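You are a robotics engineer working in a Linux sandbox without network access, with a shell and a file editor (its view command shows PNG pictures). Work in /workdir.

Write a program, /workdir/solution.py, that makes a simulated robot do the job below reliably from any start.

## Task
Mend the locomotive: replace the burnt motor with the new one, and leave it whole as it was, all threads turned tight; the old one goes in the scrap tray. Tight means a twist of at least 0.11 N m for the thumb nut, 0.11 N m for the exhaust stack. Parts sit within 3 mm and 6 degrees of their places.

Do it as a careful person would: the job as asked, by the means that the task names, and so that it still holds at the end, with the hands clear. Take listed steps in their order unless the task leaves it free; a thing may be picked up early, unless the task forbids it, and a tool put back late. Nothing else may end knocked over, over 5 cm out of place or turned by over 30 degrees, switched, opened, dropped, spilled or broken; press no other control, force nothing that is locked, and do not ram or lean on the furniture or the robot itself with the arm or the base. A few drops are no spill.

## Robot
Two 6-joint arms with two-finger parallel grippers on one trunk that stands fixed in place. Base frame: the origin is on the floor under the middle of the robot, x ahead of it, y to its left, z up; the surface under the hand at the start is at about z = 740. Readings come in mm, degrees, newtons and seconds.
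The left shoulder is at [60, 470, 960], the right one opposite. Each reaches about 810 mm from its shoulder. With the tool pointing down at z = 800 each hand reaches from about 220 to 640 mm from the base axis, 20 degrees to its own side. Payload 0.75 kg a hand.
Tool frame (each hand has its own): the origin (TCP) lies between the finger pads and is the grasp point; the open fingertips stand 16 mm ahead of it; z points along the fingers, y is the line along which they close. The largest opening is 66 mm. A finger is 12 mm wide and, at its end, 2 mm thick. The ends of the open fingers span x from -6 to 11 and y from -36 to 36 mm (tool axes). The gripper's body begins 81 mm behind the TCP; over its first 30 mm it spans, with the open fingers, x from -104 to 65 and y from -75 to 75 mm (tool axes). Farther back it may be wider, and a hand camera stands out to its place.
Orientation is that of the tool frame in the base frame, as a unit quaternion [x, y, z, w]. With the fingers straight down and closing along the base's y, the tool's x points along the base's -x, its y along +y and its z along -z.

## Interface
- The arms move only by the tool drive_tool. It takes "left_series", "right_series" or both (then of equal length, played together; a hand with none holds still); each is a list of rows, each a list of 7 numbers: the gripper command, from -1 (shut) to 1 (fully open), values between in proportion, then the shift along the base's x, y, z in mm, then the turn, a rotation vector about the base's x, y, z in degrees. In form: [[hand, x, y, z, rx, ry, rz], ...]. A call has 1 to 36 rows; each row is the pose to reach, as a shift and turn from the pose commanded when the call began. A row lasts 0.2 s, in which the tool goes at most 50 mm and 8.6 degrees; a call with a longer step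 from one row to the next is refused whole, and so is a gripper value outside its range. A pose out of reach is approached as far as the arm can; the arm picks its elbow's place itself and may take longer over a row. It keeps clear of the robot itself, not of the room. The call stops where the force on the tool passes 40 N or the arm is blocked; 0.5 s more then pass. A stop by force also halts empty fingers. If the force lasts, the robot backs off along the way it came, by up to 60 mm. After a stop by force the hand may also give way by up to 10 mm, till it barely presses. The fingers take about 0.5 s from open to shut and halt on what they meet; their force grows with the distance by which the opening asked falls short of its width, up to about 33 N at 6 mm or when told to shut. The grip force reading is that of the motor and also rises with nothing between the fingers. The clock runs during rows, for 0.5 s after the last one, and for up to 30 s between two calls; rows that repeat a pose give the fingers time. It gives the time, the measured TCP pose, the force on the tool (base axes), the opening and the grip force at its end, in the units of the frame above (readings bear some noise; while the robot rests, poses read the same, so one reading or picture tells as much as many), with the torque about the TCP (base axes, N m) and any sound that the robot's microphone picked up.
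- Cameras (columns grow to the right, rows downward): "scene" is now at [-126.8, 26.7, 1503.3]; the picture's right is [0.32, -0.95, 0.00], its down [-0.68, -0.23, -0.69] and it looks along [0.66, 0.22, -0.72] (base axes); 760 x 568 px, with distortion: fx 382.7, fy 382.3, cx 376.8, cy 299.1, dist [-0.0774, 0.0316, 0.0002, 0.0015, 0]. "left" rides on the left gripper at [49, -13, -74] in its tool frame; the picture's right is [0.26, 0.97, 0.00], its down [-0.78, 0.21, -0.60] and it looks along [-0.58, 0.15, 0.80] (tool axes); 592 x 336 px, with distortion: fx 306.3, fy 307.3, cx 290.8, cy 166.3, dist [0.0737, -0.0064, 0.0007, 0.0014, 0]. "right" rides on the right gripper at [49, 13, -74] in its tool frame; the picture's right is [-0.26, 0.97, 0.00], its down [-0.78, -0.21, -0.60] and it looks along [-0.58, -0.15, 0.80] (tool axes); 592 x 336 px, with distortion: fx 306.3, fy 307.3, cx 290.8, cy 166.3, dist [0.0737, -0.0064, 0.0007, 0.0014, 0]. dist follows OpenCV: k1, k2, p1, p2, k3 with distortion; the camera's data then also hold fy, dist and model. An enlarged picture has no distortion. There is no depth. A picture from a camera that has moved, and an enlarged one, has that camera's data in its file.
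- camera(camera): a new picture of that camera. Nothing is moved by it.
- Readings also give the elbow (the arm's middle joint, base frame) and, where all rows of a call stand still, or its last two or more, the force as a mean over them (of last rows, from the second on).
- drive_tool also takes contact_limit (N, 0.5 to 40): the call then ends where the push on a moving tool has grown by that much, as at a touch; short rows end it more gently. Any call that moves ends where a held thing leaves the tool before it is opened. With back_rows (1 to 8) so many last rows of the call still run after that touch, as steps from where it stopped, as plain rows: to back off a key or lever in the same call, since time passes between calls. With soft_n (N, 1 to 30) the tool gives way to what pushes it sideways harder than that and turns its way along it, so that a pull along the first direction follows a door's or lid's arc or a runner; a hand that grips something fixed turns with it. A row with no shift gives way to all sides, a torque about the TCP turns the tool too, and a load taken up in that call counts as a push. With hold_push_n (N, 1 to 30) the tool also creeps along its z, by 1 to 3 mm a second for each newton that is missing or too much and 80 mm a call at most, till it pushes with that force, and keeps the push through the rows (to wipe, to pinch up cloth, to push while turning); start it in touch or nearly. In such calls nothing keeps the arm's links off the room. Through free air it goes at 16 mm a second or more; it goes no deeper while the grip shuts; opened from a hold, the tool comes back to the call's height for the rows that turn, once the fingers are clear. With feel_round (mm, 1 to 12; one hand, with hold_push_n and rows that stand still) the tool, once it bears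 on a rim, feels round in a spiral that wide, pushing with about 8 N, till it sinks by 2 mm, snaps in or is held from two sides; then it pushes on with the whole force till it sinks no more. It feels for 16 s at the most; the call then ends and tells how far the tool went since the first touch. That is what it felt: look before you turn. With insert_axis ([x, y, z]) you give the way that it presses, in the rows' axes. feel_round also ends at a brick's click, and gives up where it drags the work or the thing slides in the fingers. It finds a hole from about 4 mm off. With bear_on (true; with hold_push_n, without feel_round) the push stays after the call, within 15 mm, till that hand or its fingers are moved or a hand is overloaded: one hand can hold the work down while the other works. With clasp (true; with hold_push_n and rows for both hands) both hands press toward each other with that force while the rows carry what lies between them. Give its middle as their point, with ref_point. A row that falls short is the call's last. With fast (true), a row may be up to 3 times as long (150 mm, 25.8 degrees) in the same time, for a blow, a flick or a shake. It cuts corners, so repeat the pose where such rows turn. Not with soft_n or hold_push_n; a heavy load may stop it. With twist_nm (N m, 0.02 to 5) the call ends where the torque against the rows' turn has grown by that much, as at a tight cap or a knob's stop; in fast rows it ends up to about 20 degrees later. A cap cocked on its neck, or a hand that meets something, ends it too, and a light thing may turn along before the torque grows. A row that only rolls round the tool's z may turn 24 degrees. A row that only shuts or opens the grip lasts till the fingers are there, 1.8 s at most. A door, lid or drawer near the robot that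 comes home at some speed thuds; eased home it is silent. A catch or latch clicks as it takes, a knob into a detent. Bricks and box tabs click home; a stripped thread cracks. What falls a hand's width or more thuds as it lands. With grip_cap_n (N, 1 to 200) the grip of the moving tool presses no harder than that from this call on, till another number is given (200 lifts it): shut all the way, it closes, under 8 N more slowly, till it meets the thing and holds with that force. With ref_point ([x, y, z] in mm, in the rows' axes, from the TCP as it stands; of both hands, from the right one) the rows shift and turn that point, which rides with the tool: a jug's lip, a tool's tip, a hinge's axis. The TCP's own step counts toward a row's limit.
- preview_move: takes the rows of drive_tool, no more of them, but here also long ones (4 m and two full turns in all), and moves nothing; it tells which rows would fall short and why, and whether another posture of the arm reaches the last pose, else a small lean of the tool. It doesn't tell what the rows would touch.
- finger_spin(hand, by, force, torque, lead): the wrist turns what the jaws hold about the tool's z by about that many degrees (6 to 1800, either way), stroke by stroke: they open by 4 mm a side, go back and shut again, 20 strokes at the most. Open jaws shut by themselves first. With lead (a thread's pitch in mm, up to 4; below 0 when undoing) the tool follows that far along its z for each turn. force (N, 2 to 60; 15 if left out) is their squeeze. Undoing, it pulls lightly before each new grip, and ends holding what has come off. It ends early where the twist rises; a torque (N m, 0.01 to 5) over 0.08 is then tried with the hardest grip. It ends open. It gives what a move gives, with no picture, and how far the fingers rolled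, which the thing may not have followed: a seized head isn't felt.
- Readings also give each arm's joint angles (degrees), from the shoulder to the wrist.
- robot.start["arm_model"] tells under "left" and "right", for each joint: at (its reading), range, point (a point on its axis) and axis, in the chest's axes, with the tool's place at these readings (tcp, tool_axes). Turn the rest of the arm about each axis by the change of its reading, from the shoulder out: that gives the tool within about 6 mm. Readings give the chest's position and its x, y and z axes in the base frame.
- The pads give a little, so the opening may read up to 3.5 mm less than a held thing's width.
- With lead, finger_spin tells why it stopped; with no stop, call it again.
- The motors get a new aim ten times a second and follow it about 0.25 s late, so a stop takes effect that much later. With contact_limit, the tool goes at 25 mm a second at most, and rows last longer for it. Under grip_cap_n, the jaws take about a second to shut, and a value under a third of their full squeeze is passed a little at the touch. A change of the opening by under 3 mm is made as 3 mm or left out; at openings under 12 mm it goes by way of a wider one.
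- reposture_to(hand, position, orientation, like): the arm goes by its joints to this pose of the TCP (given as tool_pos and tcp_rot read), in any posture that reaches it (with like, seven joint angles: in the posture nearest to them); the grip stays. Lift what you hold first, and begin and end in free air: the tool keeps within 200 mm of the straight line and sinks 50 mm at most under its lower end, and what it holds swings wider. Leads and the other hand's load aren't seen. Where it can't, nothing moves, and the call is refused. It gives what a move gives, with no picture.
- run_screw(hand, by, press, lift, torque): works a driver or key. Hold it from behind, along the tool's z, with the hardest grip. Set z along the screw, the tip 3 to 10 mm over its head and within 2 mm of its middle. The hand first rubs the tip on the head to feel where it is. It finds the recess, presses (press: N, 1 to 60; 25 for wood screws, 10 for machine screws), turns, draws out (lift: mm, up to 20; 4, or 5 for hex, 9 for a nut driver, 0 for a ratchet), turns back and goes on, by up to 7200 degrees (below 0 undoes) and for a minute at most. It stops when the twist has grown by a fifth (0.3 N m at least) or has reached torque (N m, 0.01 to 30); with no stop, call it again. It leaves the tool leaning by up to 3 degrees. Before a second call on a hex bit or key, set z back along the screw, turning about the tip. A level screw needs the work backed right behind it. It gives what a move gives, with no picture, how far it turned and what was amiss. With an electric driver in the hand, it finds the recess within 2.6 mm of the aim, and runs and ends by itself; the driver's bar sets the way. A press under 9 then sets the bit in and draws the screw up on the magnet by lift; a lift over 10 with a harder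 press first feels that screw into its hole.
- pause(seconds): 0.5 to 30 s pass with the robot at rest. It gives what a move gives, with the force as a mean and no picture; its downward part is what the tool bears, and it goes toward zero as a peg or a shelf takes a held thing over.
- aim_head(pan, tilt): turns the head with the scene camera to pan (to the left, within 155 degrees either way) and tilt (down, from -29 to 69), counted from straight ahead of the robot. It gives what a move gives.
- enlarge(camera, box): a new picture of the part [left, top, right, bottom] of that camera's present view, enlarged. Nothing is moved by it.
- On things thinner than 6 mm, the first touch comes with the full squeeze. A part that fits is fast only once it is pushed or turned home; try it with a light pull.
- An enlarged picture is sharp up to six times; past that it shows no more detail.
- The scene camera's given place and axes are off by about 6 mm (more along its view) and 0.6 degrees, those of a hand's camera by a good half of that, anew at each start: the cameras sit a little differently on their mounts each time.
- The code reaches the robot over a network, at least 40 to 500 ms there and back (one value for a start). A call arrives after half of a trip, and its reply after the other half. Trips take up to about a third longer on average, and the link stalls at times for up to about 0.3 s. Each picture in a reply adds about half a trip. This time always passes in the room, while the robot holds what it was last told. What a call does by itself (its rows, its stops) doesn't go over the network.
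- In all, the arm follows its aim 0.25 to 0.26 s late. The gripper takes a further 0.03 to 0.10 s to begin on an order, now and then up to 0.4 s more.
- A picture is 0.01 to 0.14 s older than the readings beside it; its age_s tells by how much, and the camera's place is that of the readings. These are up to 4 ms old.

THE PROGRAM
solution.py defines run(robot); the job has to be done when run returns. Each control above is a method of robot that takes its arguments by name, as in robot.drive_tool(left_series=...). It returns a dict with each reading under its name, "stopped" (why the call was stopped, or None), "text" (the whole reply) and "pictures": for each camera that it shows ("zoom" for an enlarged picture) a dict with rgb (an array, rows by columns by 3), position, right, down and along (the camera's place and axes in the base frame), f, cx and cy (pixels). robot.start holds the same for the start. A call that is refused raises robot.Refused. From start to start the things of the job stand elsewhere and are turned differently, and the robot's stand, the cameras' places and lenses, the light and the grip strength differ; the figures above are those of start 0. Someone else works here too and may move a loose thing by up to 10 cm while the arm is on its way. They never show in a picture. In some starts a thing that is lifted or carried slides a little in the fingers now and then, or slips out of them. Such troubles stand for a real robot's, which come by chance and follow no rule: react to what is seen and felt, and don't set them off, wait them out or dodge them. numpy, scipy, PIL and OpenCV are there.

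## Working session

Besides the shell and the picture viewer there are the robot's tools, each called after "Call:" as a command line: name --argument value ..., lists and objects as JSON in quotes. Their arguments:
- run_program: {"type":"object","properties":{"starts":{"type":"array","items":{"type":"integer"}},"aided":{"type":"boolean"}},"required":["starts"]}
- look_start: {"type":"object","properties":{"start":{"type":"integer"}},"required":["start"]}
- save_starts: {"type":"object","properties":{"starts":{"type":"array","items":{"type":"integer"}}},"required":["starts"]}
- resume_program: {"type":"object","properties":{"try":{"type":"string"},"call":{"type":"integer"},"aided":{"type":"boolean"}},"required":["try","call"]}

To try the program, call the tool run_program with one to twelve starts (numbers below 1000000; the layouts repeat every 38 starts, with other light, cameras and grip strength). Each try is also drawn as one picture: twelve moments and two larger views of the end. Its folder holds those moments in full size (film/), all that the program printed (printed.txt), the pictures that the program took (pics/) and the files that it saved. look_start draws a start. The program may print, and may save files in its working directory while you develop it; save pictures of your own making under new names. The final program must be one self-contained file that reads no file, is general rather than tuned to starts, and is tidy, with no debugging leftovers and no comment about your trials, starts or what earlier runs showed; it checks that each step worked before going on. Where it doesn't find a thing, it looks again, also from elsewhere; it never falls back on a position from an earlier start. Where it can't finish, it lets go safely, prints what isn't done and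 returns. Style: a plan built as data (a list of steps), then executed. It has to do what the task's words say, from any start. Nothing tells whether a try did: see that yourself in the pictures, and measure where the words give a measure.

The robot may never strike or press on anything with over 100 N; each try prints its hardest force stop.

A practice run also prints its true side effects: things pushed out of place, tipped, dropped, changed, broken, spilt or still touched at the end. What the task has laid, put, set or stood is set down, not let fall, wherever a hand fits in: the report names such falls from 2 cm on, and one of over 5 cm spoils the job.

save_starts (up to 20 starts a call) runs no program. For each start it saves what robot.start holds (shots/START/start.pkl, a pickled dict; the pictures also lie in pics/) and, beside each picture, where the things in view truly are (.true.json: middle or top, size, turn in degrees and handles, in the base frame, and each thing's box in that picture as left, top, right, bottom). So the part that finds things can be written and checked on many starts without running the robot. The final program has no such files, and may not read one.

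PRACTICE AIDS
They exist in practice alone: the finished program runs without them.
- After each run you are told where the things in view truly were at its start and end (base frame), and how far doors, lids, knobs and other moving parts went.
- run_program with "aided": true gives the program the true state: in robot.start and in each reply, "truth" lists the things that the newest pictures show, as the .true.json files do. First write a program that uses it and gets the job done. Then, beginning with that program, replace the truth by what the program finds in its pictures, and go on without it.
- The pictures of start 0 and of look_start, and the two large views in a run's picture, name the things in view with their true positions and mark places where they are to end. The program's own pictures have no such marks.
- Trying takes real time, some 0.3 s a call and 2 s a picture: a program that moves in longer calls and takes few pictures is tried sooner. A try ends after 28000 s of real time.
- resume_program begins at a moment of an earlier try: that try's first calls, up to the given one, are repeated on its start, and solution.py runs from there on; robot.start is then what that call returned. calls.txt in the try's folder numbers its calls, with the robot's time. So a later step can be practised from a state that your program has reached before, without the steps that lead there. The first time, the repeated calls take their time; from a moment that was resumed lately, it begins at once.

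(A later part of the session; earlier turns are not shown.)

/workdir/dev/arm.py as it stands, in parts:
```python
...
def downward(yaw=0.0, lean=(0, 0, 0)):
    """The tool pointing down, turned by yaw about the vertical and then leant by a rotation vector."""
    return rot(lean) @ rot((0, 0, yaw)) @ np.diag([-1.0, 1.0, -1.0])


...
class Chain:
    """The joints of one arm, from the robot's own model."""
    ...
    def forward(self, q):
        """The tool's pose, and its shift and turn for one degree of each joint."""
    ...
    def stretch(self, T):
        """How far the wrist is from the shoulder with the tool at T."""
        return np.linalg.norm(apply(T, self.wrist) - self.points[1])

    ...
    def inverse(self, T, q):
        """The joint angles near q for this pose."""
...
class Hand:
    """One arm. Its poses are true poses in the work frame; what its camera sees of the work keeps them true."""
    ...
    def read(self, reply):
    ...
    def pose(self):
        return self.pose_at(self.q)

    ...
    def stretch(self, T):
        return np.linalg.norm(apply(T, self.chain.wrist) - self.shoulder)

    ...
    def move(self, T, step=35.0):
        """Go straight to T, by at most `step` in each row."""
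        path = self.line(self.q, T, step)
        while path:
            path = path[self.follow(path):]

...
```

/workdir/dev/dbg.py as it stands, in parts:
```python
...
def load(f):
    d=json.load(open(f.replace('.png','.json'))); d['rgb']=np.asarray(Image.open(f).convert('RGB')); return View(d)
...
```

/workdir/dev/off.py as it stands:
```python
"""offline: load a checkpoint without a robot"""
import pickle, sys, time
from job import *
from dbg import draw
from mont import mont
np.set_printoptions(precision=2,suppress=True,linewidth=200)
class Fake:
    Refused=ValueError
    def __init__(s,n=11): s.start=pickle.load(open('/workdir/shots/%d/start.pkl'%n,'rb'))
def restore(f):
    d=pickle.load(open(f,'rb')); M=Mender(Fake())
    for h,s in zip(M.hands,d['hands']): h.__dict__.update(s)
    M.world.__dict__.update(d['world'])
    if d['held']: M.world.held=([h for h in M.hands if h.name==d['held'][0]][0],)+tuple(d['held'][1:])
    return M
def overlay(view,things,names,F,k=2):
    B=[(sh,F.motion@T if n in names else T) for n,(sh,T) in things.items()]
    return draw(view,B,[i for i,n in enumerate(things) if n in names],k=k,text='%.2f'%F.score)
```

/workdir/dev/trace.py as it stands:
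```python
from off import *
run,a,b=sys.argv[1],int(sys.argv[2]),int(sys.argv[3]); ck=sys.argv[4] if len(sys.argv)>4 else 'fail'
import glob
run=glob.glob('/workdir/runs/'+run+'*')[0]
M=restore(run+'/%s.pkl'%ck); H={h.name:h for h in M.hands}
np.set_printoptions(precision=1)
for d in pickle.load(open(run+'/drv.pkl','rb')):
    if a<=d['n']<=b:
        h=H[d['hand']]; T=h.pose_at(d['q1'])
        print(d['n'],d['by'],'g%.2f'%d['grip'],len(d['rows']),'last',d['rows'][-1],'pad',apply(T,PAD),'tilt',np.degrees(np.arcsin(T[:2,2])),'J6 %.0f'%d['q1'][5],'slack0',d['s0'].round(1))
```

```bash
cd /workdir/dev && python trace.py 037_start1 256 323 | cut -c1-230
```

```text
256 move g-0.03 5 last [  31.5  -37.7 -152.1   -0.3   -0.     1.1] pad [ -0.3 -45.3 871.4] tilt [ 1.2 -1.3] J6 -146 slack0 [ 0.3  0.8 -0.5  0.1  0.1 -0.3]
258 steer g-0.03 2 last [ 3.8  5.5 -2.2  0.   0.   0. ] pad [ -0.4 -43.2 860.3] tilt [ 0.8 -0.8] J6 -146 slack0 [ 0.3  0.9 -0.5  0.1 -0.1  0.1]
259 steer g-0.03 4 last [ -3.7  -7.7 -11.5   0.    0.    0. ] pad [  1.1 -46.  857.9] tilt [ 1.1 -1.3] J6 -146 slack0 [-0.3 -0.5  0.5  0.1 -0.1 -0.3]
260 steer g-0.03 1 last [-2.   1.3 -0.8  0.   0.   0. ] pad [ -1.1 -45.3 847.5] tilt [ 0.8 -0.8] J6 -146 slack0 [ 0.3  0.9 -0.5  0.1 -0.1  0.3]
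261 steer g-0.03 3 last [ 5.7  4.1 -7.6  0.   0.   0. ] pad [ -1.5 -44.7 841.1] tilt [ 0.8 -0.8] J6 -146 slack0 [ 0.3 -0.6  0.5  0.1 -0.1  0.3]
262 steer g-0.03 1 last [ 1.1 -0.5 -0.5  0.   0.   0. ] pad [ -0.1 -44.3 842.9] tilt [ 0.8 -1. ] J6 -146 slack0 [-0.3 -0.1 -0.2  0.1 -0.1 -0.3]
263 steer g-0.03 2 last [-5.2 -5.5 -2.6  0.   0.   0. ] pad [ -0.4 -46.4 845.5] tilt [ 1.  -1.3] J6 -146 slack0 [-0.3  0.5 -0.5  0.   0.1 -0.3]
264 g g-1.00 1 last [0. 0. 0. 0. 0. 0.] pad [  0.7 -45.6 845.9] tilt [ 1.1 -1.2] J6 -146 slack0 [ 0.3  0.9 -0.5 -0.  -0.1  0.3]
265 sweep g-1.00 16 last [   8.9    4.9   13.4    1.7   -9.4 -101.5] pad [ -1.3 -46.5 846.3] tilt [ 0.6 -1. ] J6 111 slack0 [ 0.3  0.9 -0.4  0.1 -0.1  0.2]
266 g g-0.03 1 last [0. 0. 0. 0. 0. 0.] pad [ -1.  -46.6 851.1] tilt [ 0.7 -1.2] J6 111 slack0 [-0.3 -0.9  0.5  0.  -0.1  0.3]
267 sweep g-0.03 17 last [ -4.7   1.4 -24.1  -0.5   8.8 102.4] pad [  1.5 -46.  841. ] tilt [ 1.  -0.7] J6 -145 slack0 [-0.2 -0.9  0.5  0.  -0.1  0.3]
268 steer g-0.03 3 last [-5.5 -5.8  8.8  0.   0.   0. ] pad [ -2.  -47.1 844.8] tilt [ 0.7 -0.3] J6 -144 slack0 [-0.3  0.9  0.5 -0.2 -0.1 -0.3]
269 steer g-0.03 3 last [7.  5.  0.5 0.  0.  0. ] pad [  1.2 -45.8 845.8] tilt [ 0.7 -0.3] J6 -145 slack0 [ 0.3  0.9 -0.5 -0.1  0.1  0.3]
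270 steer g-0.03 3 last [-6.3 -4.5  3.9  0.   0.   0. ] pad [ -0.1 -46.5 845.7] tilt [ 0.6 -0.2] J6 -145 slack0 [-0.3  0.9  0.2 -0.1 -0.1 -0.3]
271 g g-1.00 1 last [0. 0. 0. 0. 0. 0.] pad [  0.2 -46.  845.4] tilt [ 0.7 -0.2] J6 -145 slack0 [ 0.3  0.4  0.2 -0.1  0.1  0.3]
272 sweep g-1.00 16 last [  11.8    3.3   15.2    0.1   -7.3 -101.7] pad [ -0.8 -47.3 846.8] tilt [0.9 1.1] J6 -16 slack0 [ 0.3  0.6  0.5 -0.   0.1  0.3]
273 g g-0.03 1 last [0. 0. 0. 0. 0. 0.] pad [ -1.1 -47.1 846.8] tilt [0.9 1.1] J6 -15 slack0 [-0.3 -0.9  0.5  0.  -0.2  0.3]
274 sweep g-0.03 12 last [  -6.3    8.9  -25.1    2.1   -7.8 -128.9] pad [ -2.8 -45.3 841. ] tilt [ 2.5 -1.5] J6 -145 slack0 [-0.3 -0.9 -0.5  0.   0.1  0.3]
275 steer g-0.03 3 last [ 4.5 -2.8  9.4  0.   0.   0. ] pad [ -1.2 -47.5 841.2] tilt [ 2.1 -1. ] J6 -145 slack0 [-0.3  0.9  0.5  0.1 -0.1 -0.3]
276 steer g-0.03 2 last [1.6 1.2 6.1 0.  0.  0. ] pad [  0.3 -45.5 841.8] tilt [ 1.8 -0.6] J6 -145 slack0 [-0.3  0.9 -0.5  0.1  0.1 -0.3]
277 steer g-0.03 2 last [-5.1 -4.5  3.8  0.   0.   0. ] pad [ -0.2 -46.1 844.7] tilt [ 1.8 -0.6] J6 -145 slack0 [-0.3  0.9 -0.5  0.1  0.1 -0.3]
278 g g-1.00 1 last [0. 0. 0. 0. 0. 0.] pad [  0.3 -45.8 845.2] tilt [ 1.7 -0.3] J6 -145 slack0 [ 0.3  0.8 -0.5  0.1  0.1  0.3]
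279 sweep g-1.00 16 last [  11.4    3.3   18.1    1.8   -7.7 -101.6] pad [ -1.1 -46.7 846.2] tilt [0.1 0. ] J6 112 slack0 [ 0.3  0.9  0.5  0.1 -0.1  0.2]
280 g g-0.03 1 last [0. 0. 0. 0. 0. 0.] pad [  1.4 -48.3 848.6] tilt [ 0.5 -0.9] J6 112 slack0 [-0.2 -0.9  0.5 -0.  -0.2  0.3]
281 sweep g-0.03 17 last [ -7.5   1.7 -21.7  -0.7   8.  102.1] pad [  0.5 -46.1 847.8] tilt [ 1.3 -0.4] J6 -144 slack0 [-0.3 -0.9  0.5 -0.1  0.1 -0.2]
282 steer g-0.03 2 last [-5.7 -4.3 -1.3  0.   0.   0. ] pad [ -0.8 -47.  844.8] tilt [ 1.2 -0.3] J6 -144 slack0 [-0.3  0.9  0.5 -0.2 -0.1 -0.3]
283 steer g-0.03 2 last [6.  4.7 0.9 0.  0.  0. ] pad [ -0.7 -45.2 841.3] tilt [0.9 0.1] J6 -144 slack0 [ 0.3  0.9  0.5 -0.1 -0.1  0.3]
284 steer g-0.03 3 last [-2.6 -5.8  8.5  0.   0.   0. ] pad [  1.3 -47.6 849.7] tilt [0.9 0.1] J6 -144 slack0 [-0.3  0.9  0.5 -0.1 -0.1 -0.3]
285 steer g-0.03 1 last [-1.3  0.1  1.1  0.   0.   0. ] pad [  0.8 -46.9 845.9] tilt [0.7 0.3] J6 -144 slack0 [ 0.2  0.9  0.5 -0.1 -0.1  0.2]
286 steer g-0.03 2 last [-0.8  0.6  5.5  0.   0.   0. ] pad [ -0.3 -45.8 845.8] tilt [0.4 0.6] J6 -144 slack0 [ 0.3  0.9  0.5 -0.1 -0.1  0.3]
287 g g-1.00 1 last [0. 0. 0. 0. 0. 0.] pad [ -0.2 -46.  845.7] tilt [0.5 0.5] J6 -144 slack0 [ 0.3  0.3  0.5 -0.1  0.1  0.3]
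288 sweep g-1.00 16 last [  12.2    3.8   13.9    0.1   -6.  -101.8] pad [  0.4 -44.5 849.8] tilt [1.2 2.1] J6 -54 slack0 [ 0.3  0.4  0.5 -0.1  0.1  0.3]
289 g g-0.03 1 last [0. 0. 0. 0. 0. 0.] pad [  0.6 -45.  845.2] tilt [1.2 2.1] J6 -54 slack0 [-0.3 -0.9  0.5 -0.1 -0.2  0.3]
290 sweep g-0.03 10 last [ -6.1   6.8 -23.1   0.8  -3.8 -90.5] pad [ -5.4 -49.1 841.1] tilt [ 1.5 -0.9] J6 -144 slack0 [-0.3 -0.9 -0.5 -0.1  0.1  0.2]
291 steer g-0.03 3 last [6.8 1.4 9.  0.  0.  0. ] pad [ -1.  -45.6 843. ] tilt [ 1.  -0.2] J6 -145 slack0 [-0.3  0.9  0.5  0.1 -0.1 -0.3]
292 steer g-0.03 1 last [ 1.1 -0.3  2.2  0.   0.   0. ] pad [ -0.5 -46.  845.5] tilt [ 1.  -0.1] J6 -145 slack0 [-0.3  0.9 -0.5  0.1  0.1 -0.3]
293 g g-1.00 1 last [0. 0. 0. 0. 0. 0.] pad [  0.  -45.7 845.5] tilt [ 1.  -0.1] J6 -145 slack0 [-0.3  0.9 -0.5  0.1  0.1 -0.3]
294 sweep g-1.00 16 last [   5.2    2.1   13.1    1.5   -7.4 -101.6] pad [ -1.  -46.  845.5] tilt [ 0.7 -0.2] J6 112 slack0 [-0.3  0.9 -0.5  0.1 -0.1 -0.3]
295 g g-0.03 1 last [0. 0. 0. 0. 0. 0.] pad [ -0.9 -45.9 845.7] tilt [ 0.7 -0.3] J6 112 slack0 [-0.3 -0.9  0.5  0.  -0.1  0.3]
296 sweep g-0.03 17 last [ -5.8   0.4 -18.5  -1.1   8.1 102.5] pad [  0.2 -45.5 845.3] tilt [ 0.7 -0.8] J6 -144 slack0 [-0.3 -0.8  0.4  0.  -0.1 -0.2]
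297 g g-1.00 1 last [0. 0. 0. 0. 0. 0.] pad [ -0.1 -45.4 844.4] tilt [ 0.7 -0.7] J6 -145 slack0 [-0.3  0.9  0.5  0.1 -0.1 -0.3]
298 sweep g-1.00 16 last [   7.3   -0.7   17.     0.2   -8.4 -101.8] pad [ -0.9 -46.2 844.9] tilt [ 0.  -0.8] J6 112 slack0 [-0.3  0.7  0.5  0.1 -0.1 -0.2]
299 g g-0.03 1 last [0. 0. 0. 0. 0. 0.] pad [  0.1 -45.8 842.2] tilt [ 0.4 -0.9] J6 113 slack0 [-0.3 -0.9  0.5 -0.  -0.1  0.3]
300 sweep g-0.03 17 last [ -7.4   2.8 -20.6  -0.3   9.1 101.5] pad [  0.1 -42.3 841.3] tilt [ 0.5 -1.3] J6 -145 slack0 [-0.3 -0.9 -0.5  0.1  0.1 -0.3]
301 steer g-0.03 4 last [-3.9 -9.9  8.9  0.   0.   0. ] pad [ -0.9 -47.6 844.5] tilt [ 0.1 -0.6] J6 -144 slack0 [-0.3  0.9  0.5 -0.2 -0.1 -0.1]
302 steer g-0.03 3 last [6.2 5.4 2.9 0.  0.  0. ] pad [  0.8 -46.2 846. ] tilt [-0.  -0.5] J6 -144 slack0 [ 0.3 -0.1  0.5 -0.1 -0.1 -0.1]
303 g g-1.00 1 last [0. 0. 0. 0. 0. 0.] pad [  2.1 -46.3 845.8] tilt [ 0.1 -0.6] J6 -145 slack0 [-0.3 -0.7  0.5 -0.1 -0.1 -0.3]
304 sweep g-1.00 16 last [   3.4    0.1    1.6    0.8   -8.4 -101.5] pad [ -1.4 -47.8 846.3] tilt [ 0.6 -0.6] J6 113 slack0 [-0.2 -0.7  0.5 -0.1  0.1 -0.3]
305 g g-0.03 1 last [0. 0. 0. 0. 0. 0.] pad [ -0.1 -48.6 843.2] tilt [ 0.9 -0.8] J6 113 slack0 [-0.3 -0.9  0.5  0.  -0.1  0.3]
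306 sweep g-0.03 17 last [ -6.    2.3 -16.2  -0.8   8.4 101.4] pad [  1.  -45.2 841.4] tilt [ 0.6 -1.6] J6 -145 slack0 [-0.3 -0.9  0.5  0.1  0.1 -0.3]
307 steer g-0.03 3 last [-4.7 -6.6  8.5  0.   0.   0. ] pad [ -2.  -46.6 842.2] tilt [ 0.1 -0.9] J6 -145 slack0 [-0.3  0.9  0.5 -0.1 -0.1 -0.2]
308 steer g-0.03 3 last [7.  4.6 3.  0.  0.  0. ] pad [  0.6 -46.  844.1] tilt [ 0.  -0.8] J6 -145 slack0 [ 0.3  0.9 -0.5 -0.1  0.1  0.3]
309 g g-1.00 1 last [0. 0. 0. 0. 0. 0.] pad [  1.  -45.7 844.1] tilt [ 0.1 -0.7] J6 -145 slack0 [-0.3  0.9 -0.5 -0.   0.1 -0.3]
310 sweep g-1.00 16 last [   4.5    0.5   13.1   -0.1   -8.6 -101.6] pad [ -0.8 -46.9 844.8] tilt [-0.3 -0.5] J6 112 slack0 [-0.3  0.9 -0.5  0.   0.1 -0.2]
311 g g-0.03 1 last [0. 0. 0. 0. 0. 0.] pad [ -0.5 -46.  844.6] tilt [-0.4 -0.3] J6 113 slack0 [-0.3 -0.9  0.5  0.1 -0.1  0.3]
312 sweep g-0.03 17 last [ -5.7   1.5 -17.9  -0.1   7.3 101.8] pad [  0.6 -45.1 843.6] tilt [ 1.1 -0.4] J6 -145 slack0 [-0.3 -0.8  0.3  0.1 -0.1 -0.3]
313 steer g-0.03 2 last [-6.1 -5.1 -0.4  0.   0.   0. ] pad [ -0.5 -46.3 842.1] tilt [ 1.1 -0.4] J6 -144 slack0 [-0.3  0.9  0.5 -0.2 -0.1 -0.3]
314 steer g-0.03 3 last [6.8 2.7 6.6 0.  0.  0. ] pad [  0.  -46.2 846.1] tilt [0.8 0.1] J6 -144 slack0 [ 0.3  0.8  0.4 -0.1 -0.  -0.2]
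315 g g-1.00 1 last [0. 0. 0. 0. 0. 0.] pad [  0.8 -45.9 846.3] tilt [ 0.8 -0.1] J6 -144 slack0 [-0.3  0.9  0.2 -0.1 -0.1 -0.3]
316 sweep g-1.00 18 last [  2.8  -0.3  15.9   0.   -4.9 -65.3] pad [  0.1 -46.2 847. ] tilt [-0.2  0.1] J6 149 slack0 [-0.3  0.9  0.1 -0.1  0.  -0.3]
317 steer g-1.00 2 last [-3.  -1.6  3.5  0.   0.   0. ] pad [ -0.1 -46.1 847. ] tilt [-0.1 -0. ] J6 150 slack0 [-0.1 -0.9  0.5 -0.1 -0.1  0.3]
318 steer g-1.00 1 last [ 0.4 -1.9  1.8  0.   0.   0. ] pad [ -0.2 -45.8 854.7] tilt [-0. -0.] J6 150 slack0 [ 0.2 -0.9  0.5 -0.1  0.1  0.3]
320 steer g-1.00 2 last [4.6 5.6 0.5 0.  0.  0. ] pad [  0.  -48.9 854.1] tilt [ 0.2 -0.6] J6 150 slack0 [ 0.3  0.4 -0.5 -0.1  0.1  0.3]
321 steer g-1.00 2 last [-0.   2.5 -3.4  0.   0.   0. ] pad [ -0.3 -48.7 854. ] tilt [ 0.5 -1.1] J6 149 slack0 [-0.3 -0.8  0.5 -0.1 -0.1 -0.3]
322 g g-0.03 1 last [0. 0. 0. 0. 0. 0.] pad [  2.1 -44.  849.7] tilt [ 0.3 -0.6] J6 149 slack0 [-0.3 -0.9  0.5 -0.1  0.1 -0.3]
323 sweep g-0.03 19 last [ -4.2   2.5 -27.    0.2   5.8  65.4] pad [ 19.  -36.4 855.9] tilt [ 2.2 -2.5] J6 -145 slack0 [ 0.1 -0.8 -0.4 -0.   0.1 -0.2]
```

```bash
cd /workdir && sed -n 262,300p runs/037_start1/calls.txt | tr '\n' ';'; echo; cd dev; python - <<'E'
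import pickle,numpy as np
np.set_printoptions(precision=1,suppress=True,linewidth=200)
D=pickle.load(open('../runs/037_start1/drv.pkl','rb'))
for d in D:
    if d['n'] in (265,272,279,288):
        print(d['n'],d['q0'],d['q1']); print(d['rows'])
E
```

```text
262 508.5 s drive_tool;263 509.7 s drive_tool;264 510.9 s drive_tool;265 515.1 s drive_tool;266 516.5 s drive_tool;267 520.8 s drive_tool;268 522.3 s drive_tool;269 523.8 s drive_tool;270 525.2 s drive_tool;271 526.5 s drive_tool;272 529.2 s drive_tool;273 530.5 s drive_tool;274 533.8 s drive_tool;275 535.2 s drive_tool;276 536.4 s drive_tool;277 537.9 s drive_tool;278 539.1 s drive_tool;279 543.3 s drive_tool;280 544.3 s drive_tool;281 548.8 s drive_tool;282 550.0 s drive_tool;283 551.4 s drive_tool;284 552.8 s drive_tool;285 553.9 s drive_tool;286 555.1 s drive_tool;287 556.4 s drive_tool;288 558.6 s drive_tool;289 559.9 s drive_tool;290 562.8 s drive_tool;291 564.2 s drive_tool;292 565.2 s drive_tool;293 566.5 s drive_tool;294 570.7 s drive_tool;295 572.0 s drive_tool;296 576.3 s drive_tool;297 577.7 s drive_tool;298 581.9 s drive_tool;299 583.1 s drive_tool;300 587.5 s drive_tool;
265 [  50.5   57.3   36.     2.1   84.  -145.6] [ 50.   58.7  33.1   2.5  85.9 111.1]
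[[  -0.8   -0.4    0.4   -0.1    1.4   16.1]
 [  -0.9   -1.2    0.4   -0.4    2.7   32.1]
 [  -0.7   -1.9    0.4   -0.6    4.    48.1]
 [  -0.4   -2.6    0.5   -0.9    5.3   64.2]
 [   0.2   -3.2    0.5   -1.2    6.6   80.2]
 [   1.1   -3.4    0.5   -1.5    7.9   96.2]
 [   2.3   -3.3    0.6   -1.7    9.2  112.3]
 [   3.6   -2.9    0.6   -2.    10.5  128.4]
 [   5.    -2.1    0.6   -2.3   11.8  144.5]
 [   6.2   -0.9    0.2   -2.5   13.   160.6]
 [   5.6    2.4   -4.1   -2.    13.4  176.9]
 [   8.7    1.    13.7    3.5  -14.8 -165.8]
 [   9.3    2.3   13.7    3.1  -13.5 -149.7]
 [   9.6    3.4   13.6    2.6  -12.1 -133.6]
 [   9.5    4.3   13.5    2.2  -10.8 -117.5]
 [   8.9    4.9   13.4    1.7   -9.4 -101.5]]
272 [  50.7   59.1   32.3    1.8   86.8 -144.6] [ 51.1  67.8  14.9   0.8  96.5 -15.8]
[[   1.5   -3.2    2.1   -0.6    0.5   16. ]
 [   1.6   -4.1    2.1   -0.7    1.4   32.1]
 [   1.9   -4.9    2.1   -0.7    2.3   48.1]
 [   2.4   -5.6    2.1   -0.8    3.2   64.2]
 [   3.3   -5.9    2.1   -0.8    4.2   80.3]
 [   4.5   -5.9    2.2   -0.9    5.1   96.3]
 [   6.    -5.5    2.2   -0.9    6.1  112.5]
 [   7.5   -4.8    2.2   -0.9    7.   128.6]
 [   9.1   -3.8    2.2   -1.     8.   144.7]
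 [   8.7   -0.4   -2.4   -0.     8.2  161. ]
 [  12.    -1.6   15.5   -2.    11.2  177. ]
 [  12.8   -0.3   15.4    1.6  -10.8 -166.1]
 [  13.2    1.    15.4    1.2   -9.9 -150. ]
 [  13.2    2.1   15.3    0.8   -9.1 -133.9]
 [  12.7    2.9   15.2    0.5   -8.2 -117.8]
 [  11.8    3.3   15.2    0.1   -7.3 -101.7]]
279 [  50.9   57.7   35.2    1.1   84.6 -144.6] [ 50.2  61.1  28.4   2.2  89.4 111.7]
[[   1.1   -3.     5.    -0.9    0.6   16.1]
 [   1.1   -3.9    5.1   -1.2    1.5   32.2]
 [   1.3   -4.7    5.1   -1.5    2.5   48.2]
 [   1.8   -5.4    5.1   -1.8    3.5   64.2]
 [   2.6   -5.9    5.1   -2.2    4.5   80.3]
 [   3.8   -5.9    5.2   -2.5    5.5   96.4]
 [   5.2   -5.6    5.2   -2.8    6.5  112.5]
 [   6.7   -5.     5.3   -3.     7.6  128.6]
 [   8.2   -4.     5.3   -3.3    8.6  144.8]
 [   9.6   -2.8    5.3   -3.6    9.7  160.9]
 [  11.1   -1.8   18.5   -4.9   12.   176.9]
 [  12.    -0.5   18.4    4.3  -11.5 -165.9]
 [  12.5    0.8   18.4    3.6  -10.6 -149.8]
 [  12.5    1.9   18.3    3.    -9.6 -133.7]
 [  12.2    2.8   18.2    2.4   -8.7 -117.6]
 [  11.4    3.3   18.1    1.8   -7.7 -101.6]]
288 [  50.8   60.3   30.     1.5   88.7 -144.3] [ 51.3  67.   16.   -0.   96.8 -54. ]
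[[   1.3   -3.1    0.7   -0.5    0.4   16. ]
 [   1.4   -4.     0.7   -0.5    1.1   32.1]
 [   1.8   -4.9    0.7   -0.6    1.8   48.2]
 [   2.4   -5.7    0.7   -0.6    2.5   64.2]
 [   3.4   -6.     0.8   -0.6    3.2   80.3]
 [   4.8   -5.9    0.8   -0.7    4.    96.4]
 [   6.4   -5.4    0.8   -0.7    4.7  112.5]
 [   8.1   -4.5    0.8   -0.7    5.5  128.7]
 [  12.1   -1.3    0.7   -0.7    6.3  145.1]
 [  12.9   -0.6    0.8   -0.7    7.1  161.2]
 [  14.1   -0.4   14.2   -1.8    9.1  177.2]
 [  14.3    0.6   14.2    1.4   -8.7 -166.2]
 [  14.2    1.6   14.1    1.    -8.1 -150.1]
 [  13.8    2.5   14.1    0.7   -7.4 -134. ]
 [  13.2    3.4   14.     0.3   -6.7 -117.9]
 [  12.2    3.8   13.9    0.1   -6.  -101.8]]
```

```bash
cd /workdir && cp solution.py dev/sol_harness.py && cat > solution.py <<'E'
import sys; sys.path.insert(0,'/workdir/dev')
from arm import *
import pickle
def run(robot):
    rng=np.random.default_rng(1); log=[]
    H=[Hand(robot,n) for n in ('left','right')]
    for h in H: h.move(pose((330,500*h.side,1060),downward()))
    for h in H:
        for k,(p,yaw) in enumerate((((330,230,930),0),((400,100,930),-40),((440,60,930),-40),((440,35,930),-160))):
            T=pose((p[0],p[1]*h.side,p[2]),downward(yaw*h.side))
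            h.move(T); print(h.name,k,h.stretch(T),h.stretch(h.pose))
            cmd=np.zeros(3)
            for i in range(26):
                new=rng.uniform(-1,1,3)*(7,7,14) if i%2 else cmd+rng.uniform(-1,1,3)*(3,3,5)
                d=new-cmd; cmd=new
                r=robot.drive_tool(**{h.name+'_series':[[1,*(d*s).tolist(),0,0,0] for s in (.33,.67,1)]})
                h.read(r)
                log.append(dict(hand=h.name,k=k,cmd=cmd.copy(),q=h.q.copy(),F=r[h.name+'_contact_force'],M=r[h.name+'_moment'],text=r['text'],keys=list(r)))
        h.move(pose((330,500*h.side,1060),downward()))
    pickle.dump(log,open('log.pkl','wb'))
    print(log[-1]['text'],log[-1]['keys'])
E
```

```text
(no output)
```

Call:
run_program --starts '[1,3]' --aided true

```text
start 1: the program ran to its end; ended at 341 s after 220 calls; force stops 0; side effects: none; picture: runs/038_start1/film.png
truly, at the start (base frame, mm): new motor middle [445.0, 337.0, 774.0], turned 40.0 degrees; engine bonnet middle [435.0, 27.0, 825.0], turned -90.0 degrees; locomotive cab middle [435.0, 123.0, 846.0], turned -90.0 degrees; exhaust stack middle [435.0, -31.0, 872.0], turned -90.0 degrees; scrap tray top [485.0, -235.0, 756.0], turned 90.0 degrees; locomotive chassis middle [435.0, 55.0, 814.0], turned -90.0 degrees; locomotive project board middle [400.0, 55.0, 760.0], turned -90.0 degrees; scrap tray middle [485.0, -235.0, 763.0], turned -90.0 degrees; locomotive leaflet middle [700.0, 65.0, 873.0], turned -86.0 degrees
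truly, at the end (base frame, mm): new motor middle [445.0, 337.0, 774.0], turned 40.0 degrees; engine bonnet middle [435.0, 27.0, 825.0], turned -90.0 degrees; locomotive cab middle [435.0, 123.0, 846.0], turned -90.0 degrees; exhaust stack middle [435.0, -31.0, 872.0], turned -90.0 degrees; scrap tray top [485.0, -235.0, 756.0], turned 90.0 degrees; duster middle [530.0, 613.0, 757.0], its own corners [[550.0, 625.0, 741.0], [598.0, 683.0, 741.0], [525.0, 665.0, 743.0], [504.0, 510.0, 742.0]], 33% lying open; green t-shirt middle [601.0, -547.0, 776.0], its own corners (two of the hem, then the upper outer ends) [[681.0, -550.0, 743.0], [606.0, -569.0, 741.0], [583.0, -447.0, 741.0], [661.0, -618.0, 743.0]], the middle of its top edge [508.0, -493.0, 742.0], 17% lying open; scrap tray middle [485.0, -235.0, 763.0], turned -90.0 degrees
left 0 399.19394735522366 398.43918267829645
left 1 530.4507786252474 523.6521147733528
left 2 584.2784397716526 583.4553435963874
left 3 601.8277078312025 605.8515672209074
right 0 399.22009989605755 399.1532372517417
right 1 530.4985601441606 525.0036172230831
right 2 584.3262959826153 584.1465542547879
right 3 602.0529405621402 600.5468882283444
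time: 335.1
left_tool_pos: [329.6, 502.5, 1080.2]
left_tcp_rot: [-0.009, 1.0, 0.015, 0.008]
left_contact_force: [1.1, -0.8, 0.3]
left_moment: [-0.01, 0.01, -0.02]
left_finger_gap: 66.0
left_grasp_force: 0.0
left_joint angles: [-5.7, -17.2, 0.0, 104.3, -1.6, 91.9, -4.8]
left_elbow: [28.0, 467.1, 1263.9]
right_tool_pos: [426.0, -37.2, 904.7]
right_tcp_rot: [0.986, -0.168, -0.004, 0.008]
right_contact_force: [11.3, 13.9, 0.3]
right_moment: [-0.06, 0.05, -0.03]
right_finger_gap: 66.0
right_grasp_force: 0.1
right_joint angles: [49.8, 50.9, 0.0, 38.8, -0.1, 91.3, -110.8]
right_elbow: [233.9, -263.1, 1102.8]
right joints allow a turn about the tool's z of: [280.0, -60.0]
chest position: [0.1, -0.1, 959.9]
chest axes: [[1.0, 0.0, 0.0], [0.0, 1.0, 0.0], [0.0, 0.0, 1.0]]
head pan, tilt: [-5.3, 44.8] ['stopped', 'text', 'time', 'left_tool_pos', 'left_tcp_rot', 'left_contact_force', 'left_moment', 'left_finger_gap', 'left_grasp_force', 'left_joint angles', 'left_elbow', 'right_tool_pos', 'right_tcp_rot', 'right_contact_force', 'right_moment', 'right_finger_gap', 'right_grasp_force', 'right_joint angles', 'right_elbow', "right joints allow a turn about the tool's z of", 'chest position', 'chest axes', 'head pan, tilt', 'truth', 'pictures']

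start 3: the program ran to its end; ended at 314 s after 220 calls; force stops 0; side effects: none; picture: runs/038_start3/film.png
truly, at the start (base frame, mm): new motor middle [556.0, 172.0, 774.0], turned 137.0 degrees; engine bonnet middle [485.0, -73.0, 825.0], turned -90.0 degrees; locomotive cab middle [485.0, 23.0, 846.0], turned -90.0 degrees; exhaust stack middle [485.0, -131.0, 872.0], turned -90.0 degrees; scrap tray top [535.0, -335.0, 756.0], turned 90.0 degrees; locomotive chassis middle [485.0, -45.0, 814.0], turned -90.0 degrees; scrap tray middle [535.0, -335.0, 763.0], turned -90.0 degrees; locomotive project board middle [450.0, -45.0, 760.0], turned -90.0 degrees
truly, at the end (base frame, mm): new motor middle [556.0, 172.0, 774.0], turned 137.0 degrees; engine bonnet middle [485.0, -73.0, 825.0], turned -90.0 degrees; locomotive cab middle [485.0, 22.0, 846.0], turned -90.0 degrees; exhaust stack middle [485.0, -131.0, 872.0], turned -90.0 degrees; scrap tray top [535.0, -335.0, 756.0], turned 90.0 degrees; duster middle [580.0, 513.0, 757.0], its own corners [[600.0, 525.0, 741.0], [648.0, 583.0, 741.0], [575.0, 565.0, 743.0], [554.0, 410.0, 742.0]], 33% lying open; scrap tray middle [535.0, -335.0, 763.0], turned -90.0 degrees
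left 0 399.1503049132657 399.34429209208855
left 1 530.4482172437419 522.7374424222849
left 2 584.27942813868 582.1917870599196
left 3 602.1731768708837 605.723598297209
right 0 399.1521486134147 399.7830930340217
right 1 530.3735740951637 524.250808097829
right 2 584.2040053810287 583.2791199031852
right 3 601.8803895832866 601.1283180825029
time: 308.1
left_tool_pos: [327.7, 502.5, 1079.4]
left_tcp_rot: [-0.009, 1.0, 0.011, 0.007]
left_contact_force: [-0.6, -0.1, -0.1]
left_moment: [-0.02, 0.0, 0.02]
left_finger_gap: 66.0
left_grasp_force: 0.1
left_joint angles: [-6.1, -17.5, 0.0, 104.6, -1.1, 92.0, -5.2]
left_elbow: [27.2, 465.8, 1264.1]
right_tool_pos: [425.6, -37.3, 904.9]
right_tcp_rot: [0.986, -0.169, -0.002, 0.008]
right_contact_force: [10.9, 13.7, 0.6]
right_moment: [-0.11, 0.03, -0.05]
right_finger_gap: 66.0
right_grasp_force: 0.1
right_joint angles: [49.9, 50.6, 0.0, 39.3, -0.3, 90.9, -110.7]
right_elbow: [234.0, -264.1, 1103.9]
right joints allow a turn about the tool's z of: [280.0, -60.0]
chest position: [0.0, 0.1, 960.0]
chest axes: [[1.0, 0.0, 0.0], [0.0, 1.0, 0.0], [0.0, 0.0, 1.0]]
head pan, tilt: [-14.4, 46.2] ['stopped', 'text', 'time', 'left_tool_pos', 'left_tcp_rot', 'left_contact_force', 'left_moment', 'left_finger_gap', 'left_grasp_force', 'left_joint angles', 'left_elbow', 'right_tool_pos', 'right_tcp_rot', 'right_contact_force', 'right_moment', 'right_finger_gap', 'right_grasp_force', 'right_joint angles', 'right_elbow', "right joints allow a turn about the tool's z of", 'chest position', 'chest axes', 'head pan, tilt', 'truth', 'pictures']
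```

```bash
cd /workdir/dev && cat > /tmp/an.py <<'E'
import sys; sys.path.insert(0,'/workdir/dev')
from arm import *
import pickle
import matplotlib; matplotlib.use('Agg'); import matplotlib.pyplot as plt
E
python -c "import matplotlib" ; cat > /tmp/an.py <<'E'
import sys; sys.path.insert(0,'/workdir/dev')
from arm import *
import pickle
np.set_printoptions(precision=2,suppress=True,linewidth=200)
start=pickle.load(open('/workdir/shots/1/start.pkl','rb'))
for run in ('038_start1','038_start3'):
  L=pickle.load(open('/workdir/runs/%s/log.pkl'%run,'rb'))
  for name in ('left','right'):
    ch=Chain(start,name)
    for k in range(4):
        S=[l for l in L if l['hand']==name and l['k']==k]
        tau=[];dq=[]
        T0=ch.forward(np.mean([l['q'] for l in S],0))[0]; c0=np.mean([l['cmd'] for l in S],0)
        for l in S:
            T,J=ch.forward(l['q'])
            Jr=np.vstack([np.degrees(J[:3])/1000,J[3:]])
            tau.append(Jr.T@np.r_[l['F'],l['M']])
            try: qc=ch.inverse(pose(l['cmd']-c0)@T0,l['q'])
            except Trouble: qc=np.full(6,np.nan)
            dq.append(qc-l['q'])
        tau=np.array(tau);dq=np.array(dq); ok=~np.isnan(dq[:,0])
        out=[]
        for j in range(6):
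            A=np.c_[tau[ok,j],np.ones(ok.sum())]; x=np.linalg.lstsq(A,dq[ok,j],rcond=None)[0]
            out.append('J%d tau[%.2f %.2f] k %.2f res %.2f/%.2f'%(j+1,tau[:,j].min(),tau[:,j].max(),x[0],np.std(A@x-dq[ok,j]),dq[ok,j].std()))
        print(run[-1],name,k,ok.sum(),' | '.join(out[:5]))
E
python /tmp/an.py
```

```text
1 left 0 26 J1 tau[-0.44 0.47] k -0.82 res 0.17/0.27 | J2 tau[-0.94 1.45] k -0.10 res 0.49/0.50 | J3 tau[-2.57 2.84] k -0.23 res 0.14/0.44 | J4 tau[-0.34 0.23] k 0.06 res 0.06/0.06 | J5 tau[-1.72 1.45] k 0.06 res 0.14/0.15
1 left 1 26 J1 tau[-0.33 0.44] k -0.83 res 0.17/0.26 | J2 tau[-1.35 1.52] k 0.03 res 0.40/0.40 | J3 tau[-2.55 3.44] k -0.19 res 0.12/0.39 | J4 tau[-0.21 0.20] k -0.05 res 0.04/0.04 | J5 tau[-1.73 2.21] k 0.07 res 0.08/0.12
1 left 2 26 J1 tau[-0.47 0.64] k -0.63 res 0.15/0.25 | J2 tau[-1.66 2.39] k 0.39 res 0.57/0.82 | J3 tau[-3.89 3.89] k -0.15 res 0.40/0.62 | J4 tau[-0.23 0.18] k -0.08 res 0.03/0.03 | J5 tau[-3.66 3.13] k 0.05 res 0.21/0.25
1 left 3 14 J1 tau[-0.67 0.61] k -0.37 res 0.18/0.22 | J2 tau[-1.88 2.06] k -0.06 res 1.18/1.18 | J3 tau[-3.53 1.95] k 0.02 res 1.81/1.81 | J4 tau[-0.19 0.24] k -0.07 res 0.04/0.04 | J5 tau[-3.74 2.33] k 0.03 res 0.98/0.98
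1 right 0 26 J1 tau[-0.55 0.65] k -0.52 res 0.20/0.25 | J2 tau[-1.22 1.33] k -0.39 res 0.39/0.46 | J3 tau[-2.26 2.29] k -0.22 res 0.14/0.34 | J4 tau[-0.35 0.40] k 0.01 res 0.07/0.07 | J5 tau[-1.53 1.36] k 0.01 res 0.13/0.13
1 right 1 26 J1 tau[-0.62 0.47] k -0.49 res 0.20/0.25 | J2 tau[-1.14 2.05] k -0.06 res 0.69/0.69 | J3 tau[-2.98 2.94] k -0.17 res 0.13/0.38 | J4 tau[-0.23 0.30] k -0.07 res 0.03/0.03 | J5 tau[-2.38 2.12] k 0.00 res 0.11/0.11
1 right 2 26 J1 tau[-0.85 0.60] k -0.20 res 0.18/0.19 | J2 tau[-2.06 1.78] k 0.28 res 0.64/0.72 | J3 tau[-3.70 3.45] k -0.15 res 0.23/0.46 | J4 tau[-0.35 0.24] k -0.05 res 0.02/0.02 | J5 tau[-3.34 3.01] k 0.05 res 0.12/0.16
1 right 3 23 J1 tau[-0.53 0.58] k -0.37 res 0.19/0.22 | J2 tau[-1.70 2.15] k 0.25 res 1.13/1.19 | J3 tau[-3.79 3.48] k 0.15 res 2.60/2.63 | J4 tau[-0.25 0.21] k -0.01 res 0.02/0.02 | J5 tau[-3.81 3.11] k -0.15 res 1.46/1.51
3 left 0 26 J1 tau[-0.57 0.36] k -0.78 res 0.21/0.28 | J2 tau[-0.79 1.43] k -0.05 res 0.48/0.48 | J3 tau[-2.51 2.79] k -0.22 res 0.17/0.43 | J4 tau[-0.32 0.27] k 0.03 res 0.02/0.02 | J5 tau[-1.63 1.41] k 0.02 res 0.13/0.13
3 left 1 26 J1 tau[-0.39 0.35] k -0.87 res 0.25/0.32 | J2 tau[-1.55 1.81] k -0.04 res 0.44/0.45 | J3 tau[-2.86 3.08] k -0.21 res 0.24/0.47 | J4 tau[-0.21 0.21] k 0.10 res 0.04/0.04 | J5 tau[-2.25 2.10] k 0.05 res 0.15/0.16
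3 left 2 26 J1 tau[-0.52 0.64] k -0.59 res 0.19/0.26 | J2 tau[-1.43 2.10] k 0.45 res 0.65/0.87 | J3 tau[-3.91 3.74] k -0.20 res 0.41/0.72 | J4 tau[-0.23 0.24] k -0.01 res 0.03/0.03 | J5 tau[-3.65 3.30] k 0.08 res 0.28/0.35
3 left 3 16 J1 tau[-0.41 0.72] k -0.28 res 0.28/0.29 | J2 tau[-2.22 1.40] k 0.06 res 1.54/1.54 | J3 tau[-3.77 1.89] k 0.21 res 3.10/3.12 | J4 tau[-0.20 0.23] k 0.03 res 0.04/0.04 | J5 tau[-3.85 2.09] k -0.13 res 1.65/1.68
3 right 0 26 J1 tau[-0.59 0.52] k -0.61 res 0.20/0.27 | J2 tau[-1.20 1.58] k -0.25 res 0.38/0.42 | J3 tau[-2.66 2.60] k -0.19 res 0.18/0.36 | J4 tau[-0.41 0.30] k -0.05 res 0.03/0.03 | J5 tau[-1.63 1.38] k -0.04 res 0.16/0.16
3 right 1 26 J1 tau[-0.42 0.57] k -0.50 res 0.27/0.30 | J2 tau[-1.39 1.67] k 0.09 res 0.67/0.67 | J3 tau[-3.32 3.28] k -0.19 res 0.19/0.46 | J4 tau[-0.19 0.26] k -0.04 res 0.02/0.02 | J5 tau[-2.40 2.11] k 0.02 res 0.14/0.14
3 right 2 26 J1 tau[-0.50 0.59] k -0.45 res 0.18/0.22 | J2 tau[-1.85 2.29] k 0.32 res 0.59/0.74 | J3 tau[-4.14 3.84] k -0.15 res 0.32/0.55 | J4 tau[-0.24 0.18] k 0.12 res 0.02/0.03 | J5 tau[-3.37 3.31] k 0.04 res 0.16/0.19
3 right 3 23 J1 tau[-0.53 0.49] k -0.56 res 0.20/0.25 | J2 tau[-3.03 2.66] k -0.00 res 1.54/1.54 | J3 tau[-4.31 3.63] k 0.26 res 3.29/3.38 | J4 tau[-0.26 0.15] k 0.06 res 0.04/0.05 | J5 tau[-3.76 3.21] k -0.22 res 1.92/2.01Traceback (most recent call last):
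  File "<string>", line 1, in <module>
    import matplotlib
ModuleNotFoundError: No module named 'matplotlib'
```

```bash
cd /workdir/dev && cat > /tmp/an.py <<'E'
import sys; sys.path.insert(0,'/workdir/dev')
from arm import *
import pickle
np.set_printoptions(precision=2,suppress=True,linewidth=200)
start=pickle.load(open('/workdir/shots/1/start.pkl','rb'))
for run in ('038_start1',):
  L=pickle.load(open('/workdir/runs/%s/log.pkl'%run,'rb'))
  for name in ('left','right'):
    ch=Chain(start,name)
    for k in range(3):
        S=[l for l in L if l['hand']==name and l['k']==k]
        dq=[]
        T0=ch.forward(np.mean([l['q'] for l in S],0))[0]; c0=np.mean([l['cmd'] for l in S],0)
        for l in S:
            try: qc=ch.inverse(pose(l['cmd']-c0)@T0,l['q'])
            except Trouble: qc=np.full(6,np.nan)
            dq.append(qc-l['q'])
        dq=np.array(dq); F=np.array([l['F'] for l in S]); M=np.array([l['M'] for l in S])
        out=[]
        for j in range(3):
            A=np.c_[F,np.ones(len(F))]; x=np.linalg.lstsq(A,dq[:,j],rcond=None)[0]
            out.append('J%d x %s res %.2f/%.2f'%(j+1,x[:3]*10,np.std(A@x-dq[:,j]),dq[:,j].std()))
        print(run[-1],name,k,' | '.join(out[:5]))
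        if name=='left' and k in(1,2):
            q=np.array([l['q'] for l in S])
            print(np.c_[dq[:,:3],np.diff(q,axis=0,prepend=q[:1])[:,:3],F,M])
E
python /tmp/an.py
```

```text
1 left 0 J1 x [ 1.79  1.92 -0.24] res 0.14/0.27 | J2 x [-0.91  0.34  1.67] res 0.11/0.50 | J3 x [ 0.72 -0.21  0.78] res 0.13/0.44
1 left 1 J1 x [2.73 2.45 0.17] res 0.13/0.26 | J2 x [0.02 0.96 1.91] res 0.13/0.40 | J3 x [-0.18 -0.77  0.82] res 0.11/0.39
[[-0.17  0.31 -0.43  0.    0.    0.   -6.5   6.6  -1.7  -0.05 -0.07  0.07]
 [ 0.2  -0.31  0.58 -0.02  0.05  1.84  4.4  -4.9   0.4   0.1  -0.01 -0.04]
 [ 0.19  0.25 -0.36  0.04 -0.03 -0.59 -5.9   7.2  -1.5  -0.03 -0.1  -0.08]
 [ 0.24  0.23 -0.25  0.44  0.05 -0.1  -3.2   4.7  -1.4   0.07 -0.01 -0.05]
 [ 0.25  0.55 -0.5   0.04  0.2  -0.41 -7.1   8.6  -1.3  -0.01 -0.12 -0.06]
 [ 0.22 -0.22  0.04  0.29  0.06 -0.12  0.6  -0.3  -1.1  -0.03 -0.07 -0.05]
 [ 0.26 -0.57  0.44  0.11 -0.05  0.51  5.2  -6.1   0.6   0.11  0.01 -0.08]
 [-0.34  0.39 -0.31 -0.83 -0.   -1.15 -7.9   8.2  -1.9  -0.03 -0.06  0.1 ]
 [-0.39  0.41 -0.27 -0.2   0.05 -0.76 -7.7   6.9  -1.3  -0.04 -0.08  0.05]
 [ 0.29  0.05  0.5   0.15  0.06  1.61  3.5  -2.8   1.3   0.08  0.   -0.08]
 [ 0.13  0.62 -0.35  0.02  0.2   0.01 -4.4   5.4   1.2   0.07  0.06 -0.04]
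 [ 0.21 -0.74 -0.14  0.69  0.01 -1.47 -1.5   2.3  -2.7  -0.03 -0.07 -0.09]
 [ 0.23 -0.18 -0.48  0.05  0.02 -0.4  -2.8   4.2  -2.8   0.   -0.01 -0.05]
 [-0.27 -0.57  0.49 -0.43 -0.04  1.2   6.   -6.4   1.3   0.11  0.06  0.11]
 [-0.37 -0.93  0.55 -0.1   0.01  0.08  5.1  -6.7  -1.   -0.02 -0.06  0.1 ]
 [ 0.14 -0.06 -0.07 -0.01 -0.05  0.17 -0.5   1.2  -0.9   0.15  0.03 -0.04]
 [ 0.21 -0.03  0.31  0.27  0.01 -0.04  2.5  -2.3   0.9   0.05  0.04 -0.1 ]
 [ 0.06 -0.13 -0.33  0.02  0.01 -0.75 -4.5   4.8  -2.2  -0.08 -0.1  -0.06]
 [-0.28 -0.06 -0.34 -0.02 -0.04 -0.61 -5.8   5.1  -2.1  -0.03 -0.06  0.08]
 [-0.32 -0.2  -0.22 -0.43  0.02 -1.2  -4.6   3.4  -2.6  -0.03 -0.09  0.11]
 [-0.36  0.11  0.14 -0.06  0.01 -0.08 -2.9   1.8   1.2   0.1   0.03  0.06]
 [ 0.3   0.38  0.67  0.17  0.62  1.42  0.9  -0.8   2.6   0.12  0.05 -0.1 ]
 [ 0.13  0.19  0.47  0.04  0.02  0.88  1.1  -1.3   2.7   0.08  0.01  0.01]
 [-0.38  0.23 -0.1  -0.03 -0.02  0.05 -4.8   3.9  -0.5  -0.07 -0.09  0.09]
 [-0.34  0.53 -0.52 -0.23  0.28 -0.19 -8.1   7.4  -0.8  -0.01 -0.03  0.1 ]
 [ 0.2   0.26 -0.4  -0.02  0.06 -3.36 -7.    8.3  -1.1  -0.04 -0.07 -0.06]]
1 left 2 J1 x [2.28 2.2  0.26] res 0.13/0.25 | J2 x [-1.16  0.07  2.51] res 0.22/0.82 | J3 x [0.72 0.28 0.36] res 0.39/0.62
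[[ -0.08   0.75  -0.05   0.     0.     0.     4.7   -4.9    2.7    0.07   0.02  -0.09]
 [ -0.29   1.28  -1.05  -0.22   1.94  -6.73 -11.5   11.3   -3.2   -0.07  -0.1    0.04]
 [ -0.28   0.95  -0.43  -0.15   0.19  -0.39 -11.4   10.9   -3.4   -0.03  -0.09   0.08]
 [  0.36  -0.89   0.71   0.04  -0.29   3.09  13.4  -13.2    1.3    0.09   0.04  -0.08]
 [  0.22  -0.85   0.53   0.07  -1.3    2.03  13.   -13.3    1.3    0.03   0.04  -0.06]
 [ -0.02  -0.45  -0.03   0.01  -0.06   3.41  11.1  -11.9    1.3    0.08   0.03  -0.01]
 [  0.06  -0.48   0.07  -0.03  -0.12   1.1   10.3  -10.2    1.4    0.11   0.04   0.02]
 [ -0.38  -0.55  -0.14  -0.07  -0.48   0.81   5.8   -6.8   -2.    -0.05  -0.07   0.06]
 [ -0.31  -0.11  -0.66  -0.16   0.02   0.23  10.8  -13.2    1.2    0.1    0.01   0.04]
 [  0.26   1.61  -1.78   0.03   3.08  -8.57 -10.7   12.2   -3.4   -0.07  -0.08  -0.13]
 [  0.14   1.49  -1.47  -0.     1.76  -4.13 -10.2   11.8   -3.    -0.1   -0.12  -0.05]
 [ -0.19  -0.59   0.18  -0.    -3.86   8.53  11.4  -13.5    0.3    0.1    0.04   0.05]
 [ -0.22  -0.62   0.1   -0.03  -0.59   2.14  11.2  -12.8    0.7    0.08   0.03   0.04]
 [  0.29   1.21  -1.11   0.13  -0.15  -2.    -9.5   10.4   -2.    -0.07  -0.08  -0.1 ]
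 [  0.3    1.1   -0.78   0.26   0.    -0.25  -9.4   10.1   -2.6   -0.01  -0.11  -0.07]
 [ -0.34  -0.64   0.44   0.01   0.08   1.3   10.7  -13.2    1.2    0.1    0.03   0.11]
 [ -0.34  -0.42  -0.16  -0.25  -0.04   0.08   6.4   -7.9   -1.1   -0.03  -0.11   0.09]
 [  0.05  -0.4   -0.13  -0.02  -0.45   2.87  11.4  -12.     0.1    0.1    0.02   0.01]
 [  0.06  -0.6    0.18  -0.01  -1.03   1.87  12.4  -12.     0.6    0.1    0.01   0.  ]
 [ -0.21   1.34  -1.24   0.01   1.96  -7.68 -10.3   10.5   -2.7   -0.02  -0.08   0.06]
 [  0.11   0.82  -0.18   0.02   0.33  -1.04 -10.4   11.2   -3.1   -0.05  -0.09  -0.01]
 [  0.35   0.84  -0.32  -0.01   1.25  -3.75 -10.6   12.1   -3.3   -0.04  -0.1   -0.07]
 [  0.39  -0.06   0.27   0.12   0.12   1.56   8.9   -8.1    2.3    0.1    0.08  -0.07]
 [ -0.1    0.14   0.03   0.07   0.15   3.27   7.4   -8.8    1.8    0.12  -0.02   0.08]
 [  0.24  -0.06  -0.45   0.     0.03   1.39  10.1  -11.1    1.2    0.08   0.02  -0.08]
 [ -0.08  -0.69  -0.65  -0.    -0.23  -3.16   0.4   -1.    -3.6   -0.05  -0.11   0.04]]
1 right 0 J1 x [ 1.24 -1.4   0.03] res 0.18/0.25 | J2 x [-0.55 -0.49  1.61] res 0.11/0.46 | J3 x [0.65 0.24 1.04] res 0.09/0.34
1 right 1 J1 x [ 2.1  -2.07 -0.25] res 0.16/0.25 | J2 x [-0.28 -0.73  2.21] res 0.15/0.69 | J3 x [-0.2   0.82  0.55] res 0.12/0.38
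1 right 2 J1 x [ 1.01 -0.9   0.  ] res 0.15/0.19 | J2 x [-1.28  0.15  2.45] res 0.15/0.72 | J3 x [ 1.38 -0.89  0.01] res 0.21/0.46
```

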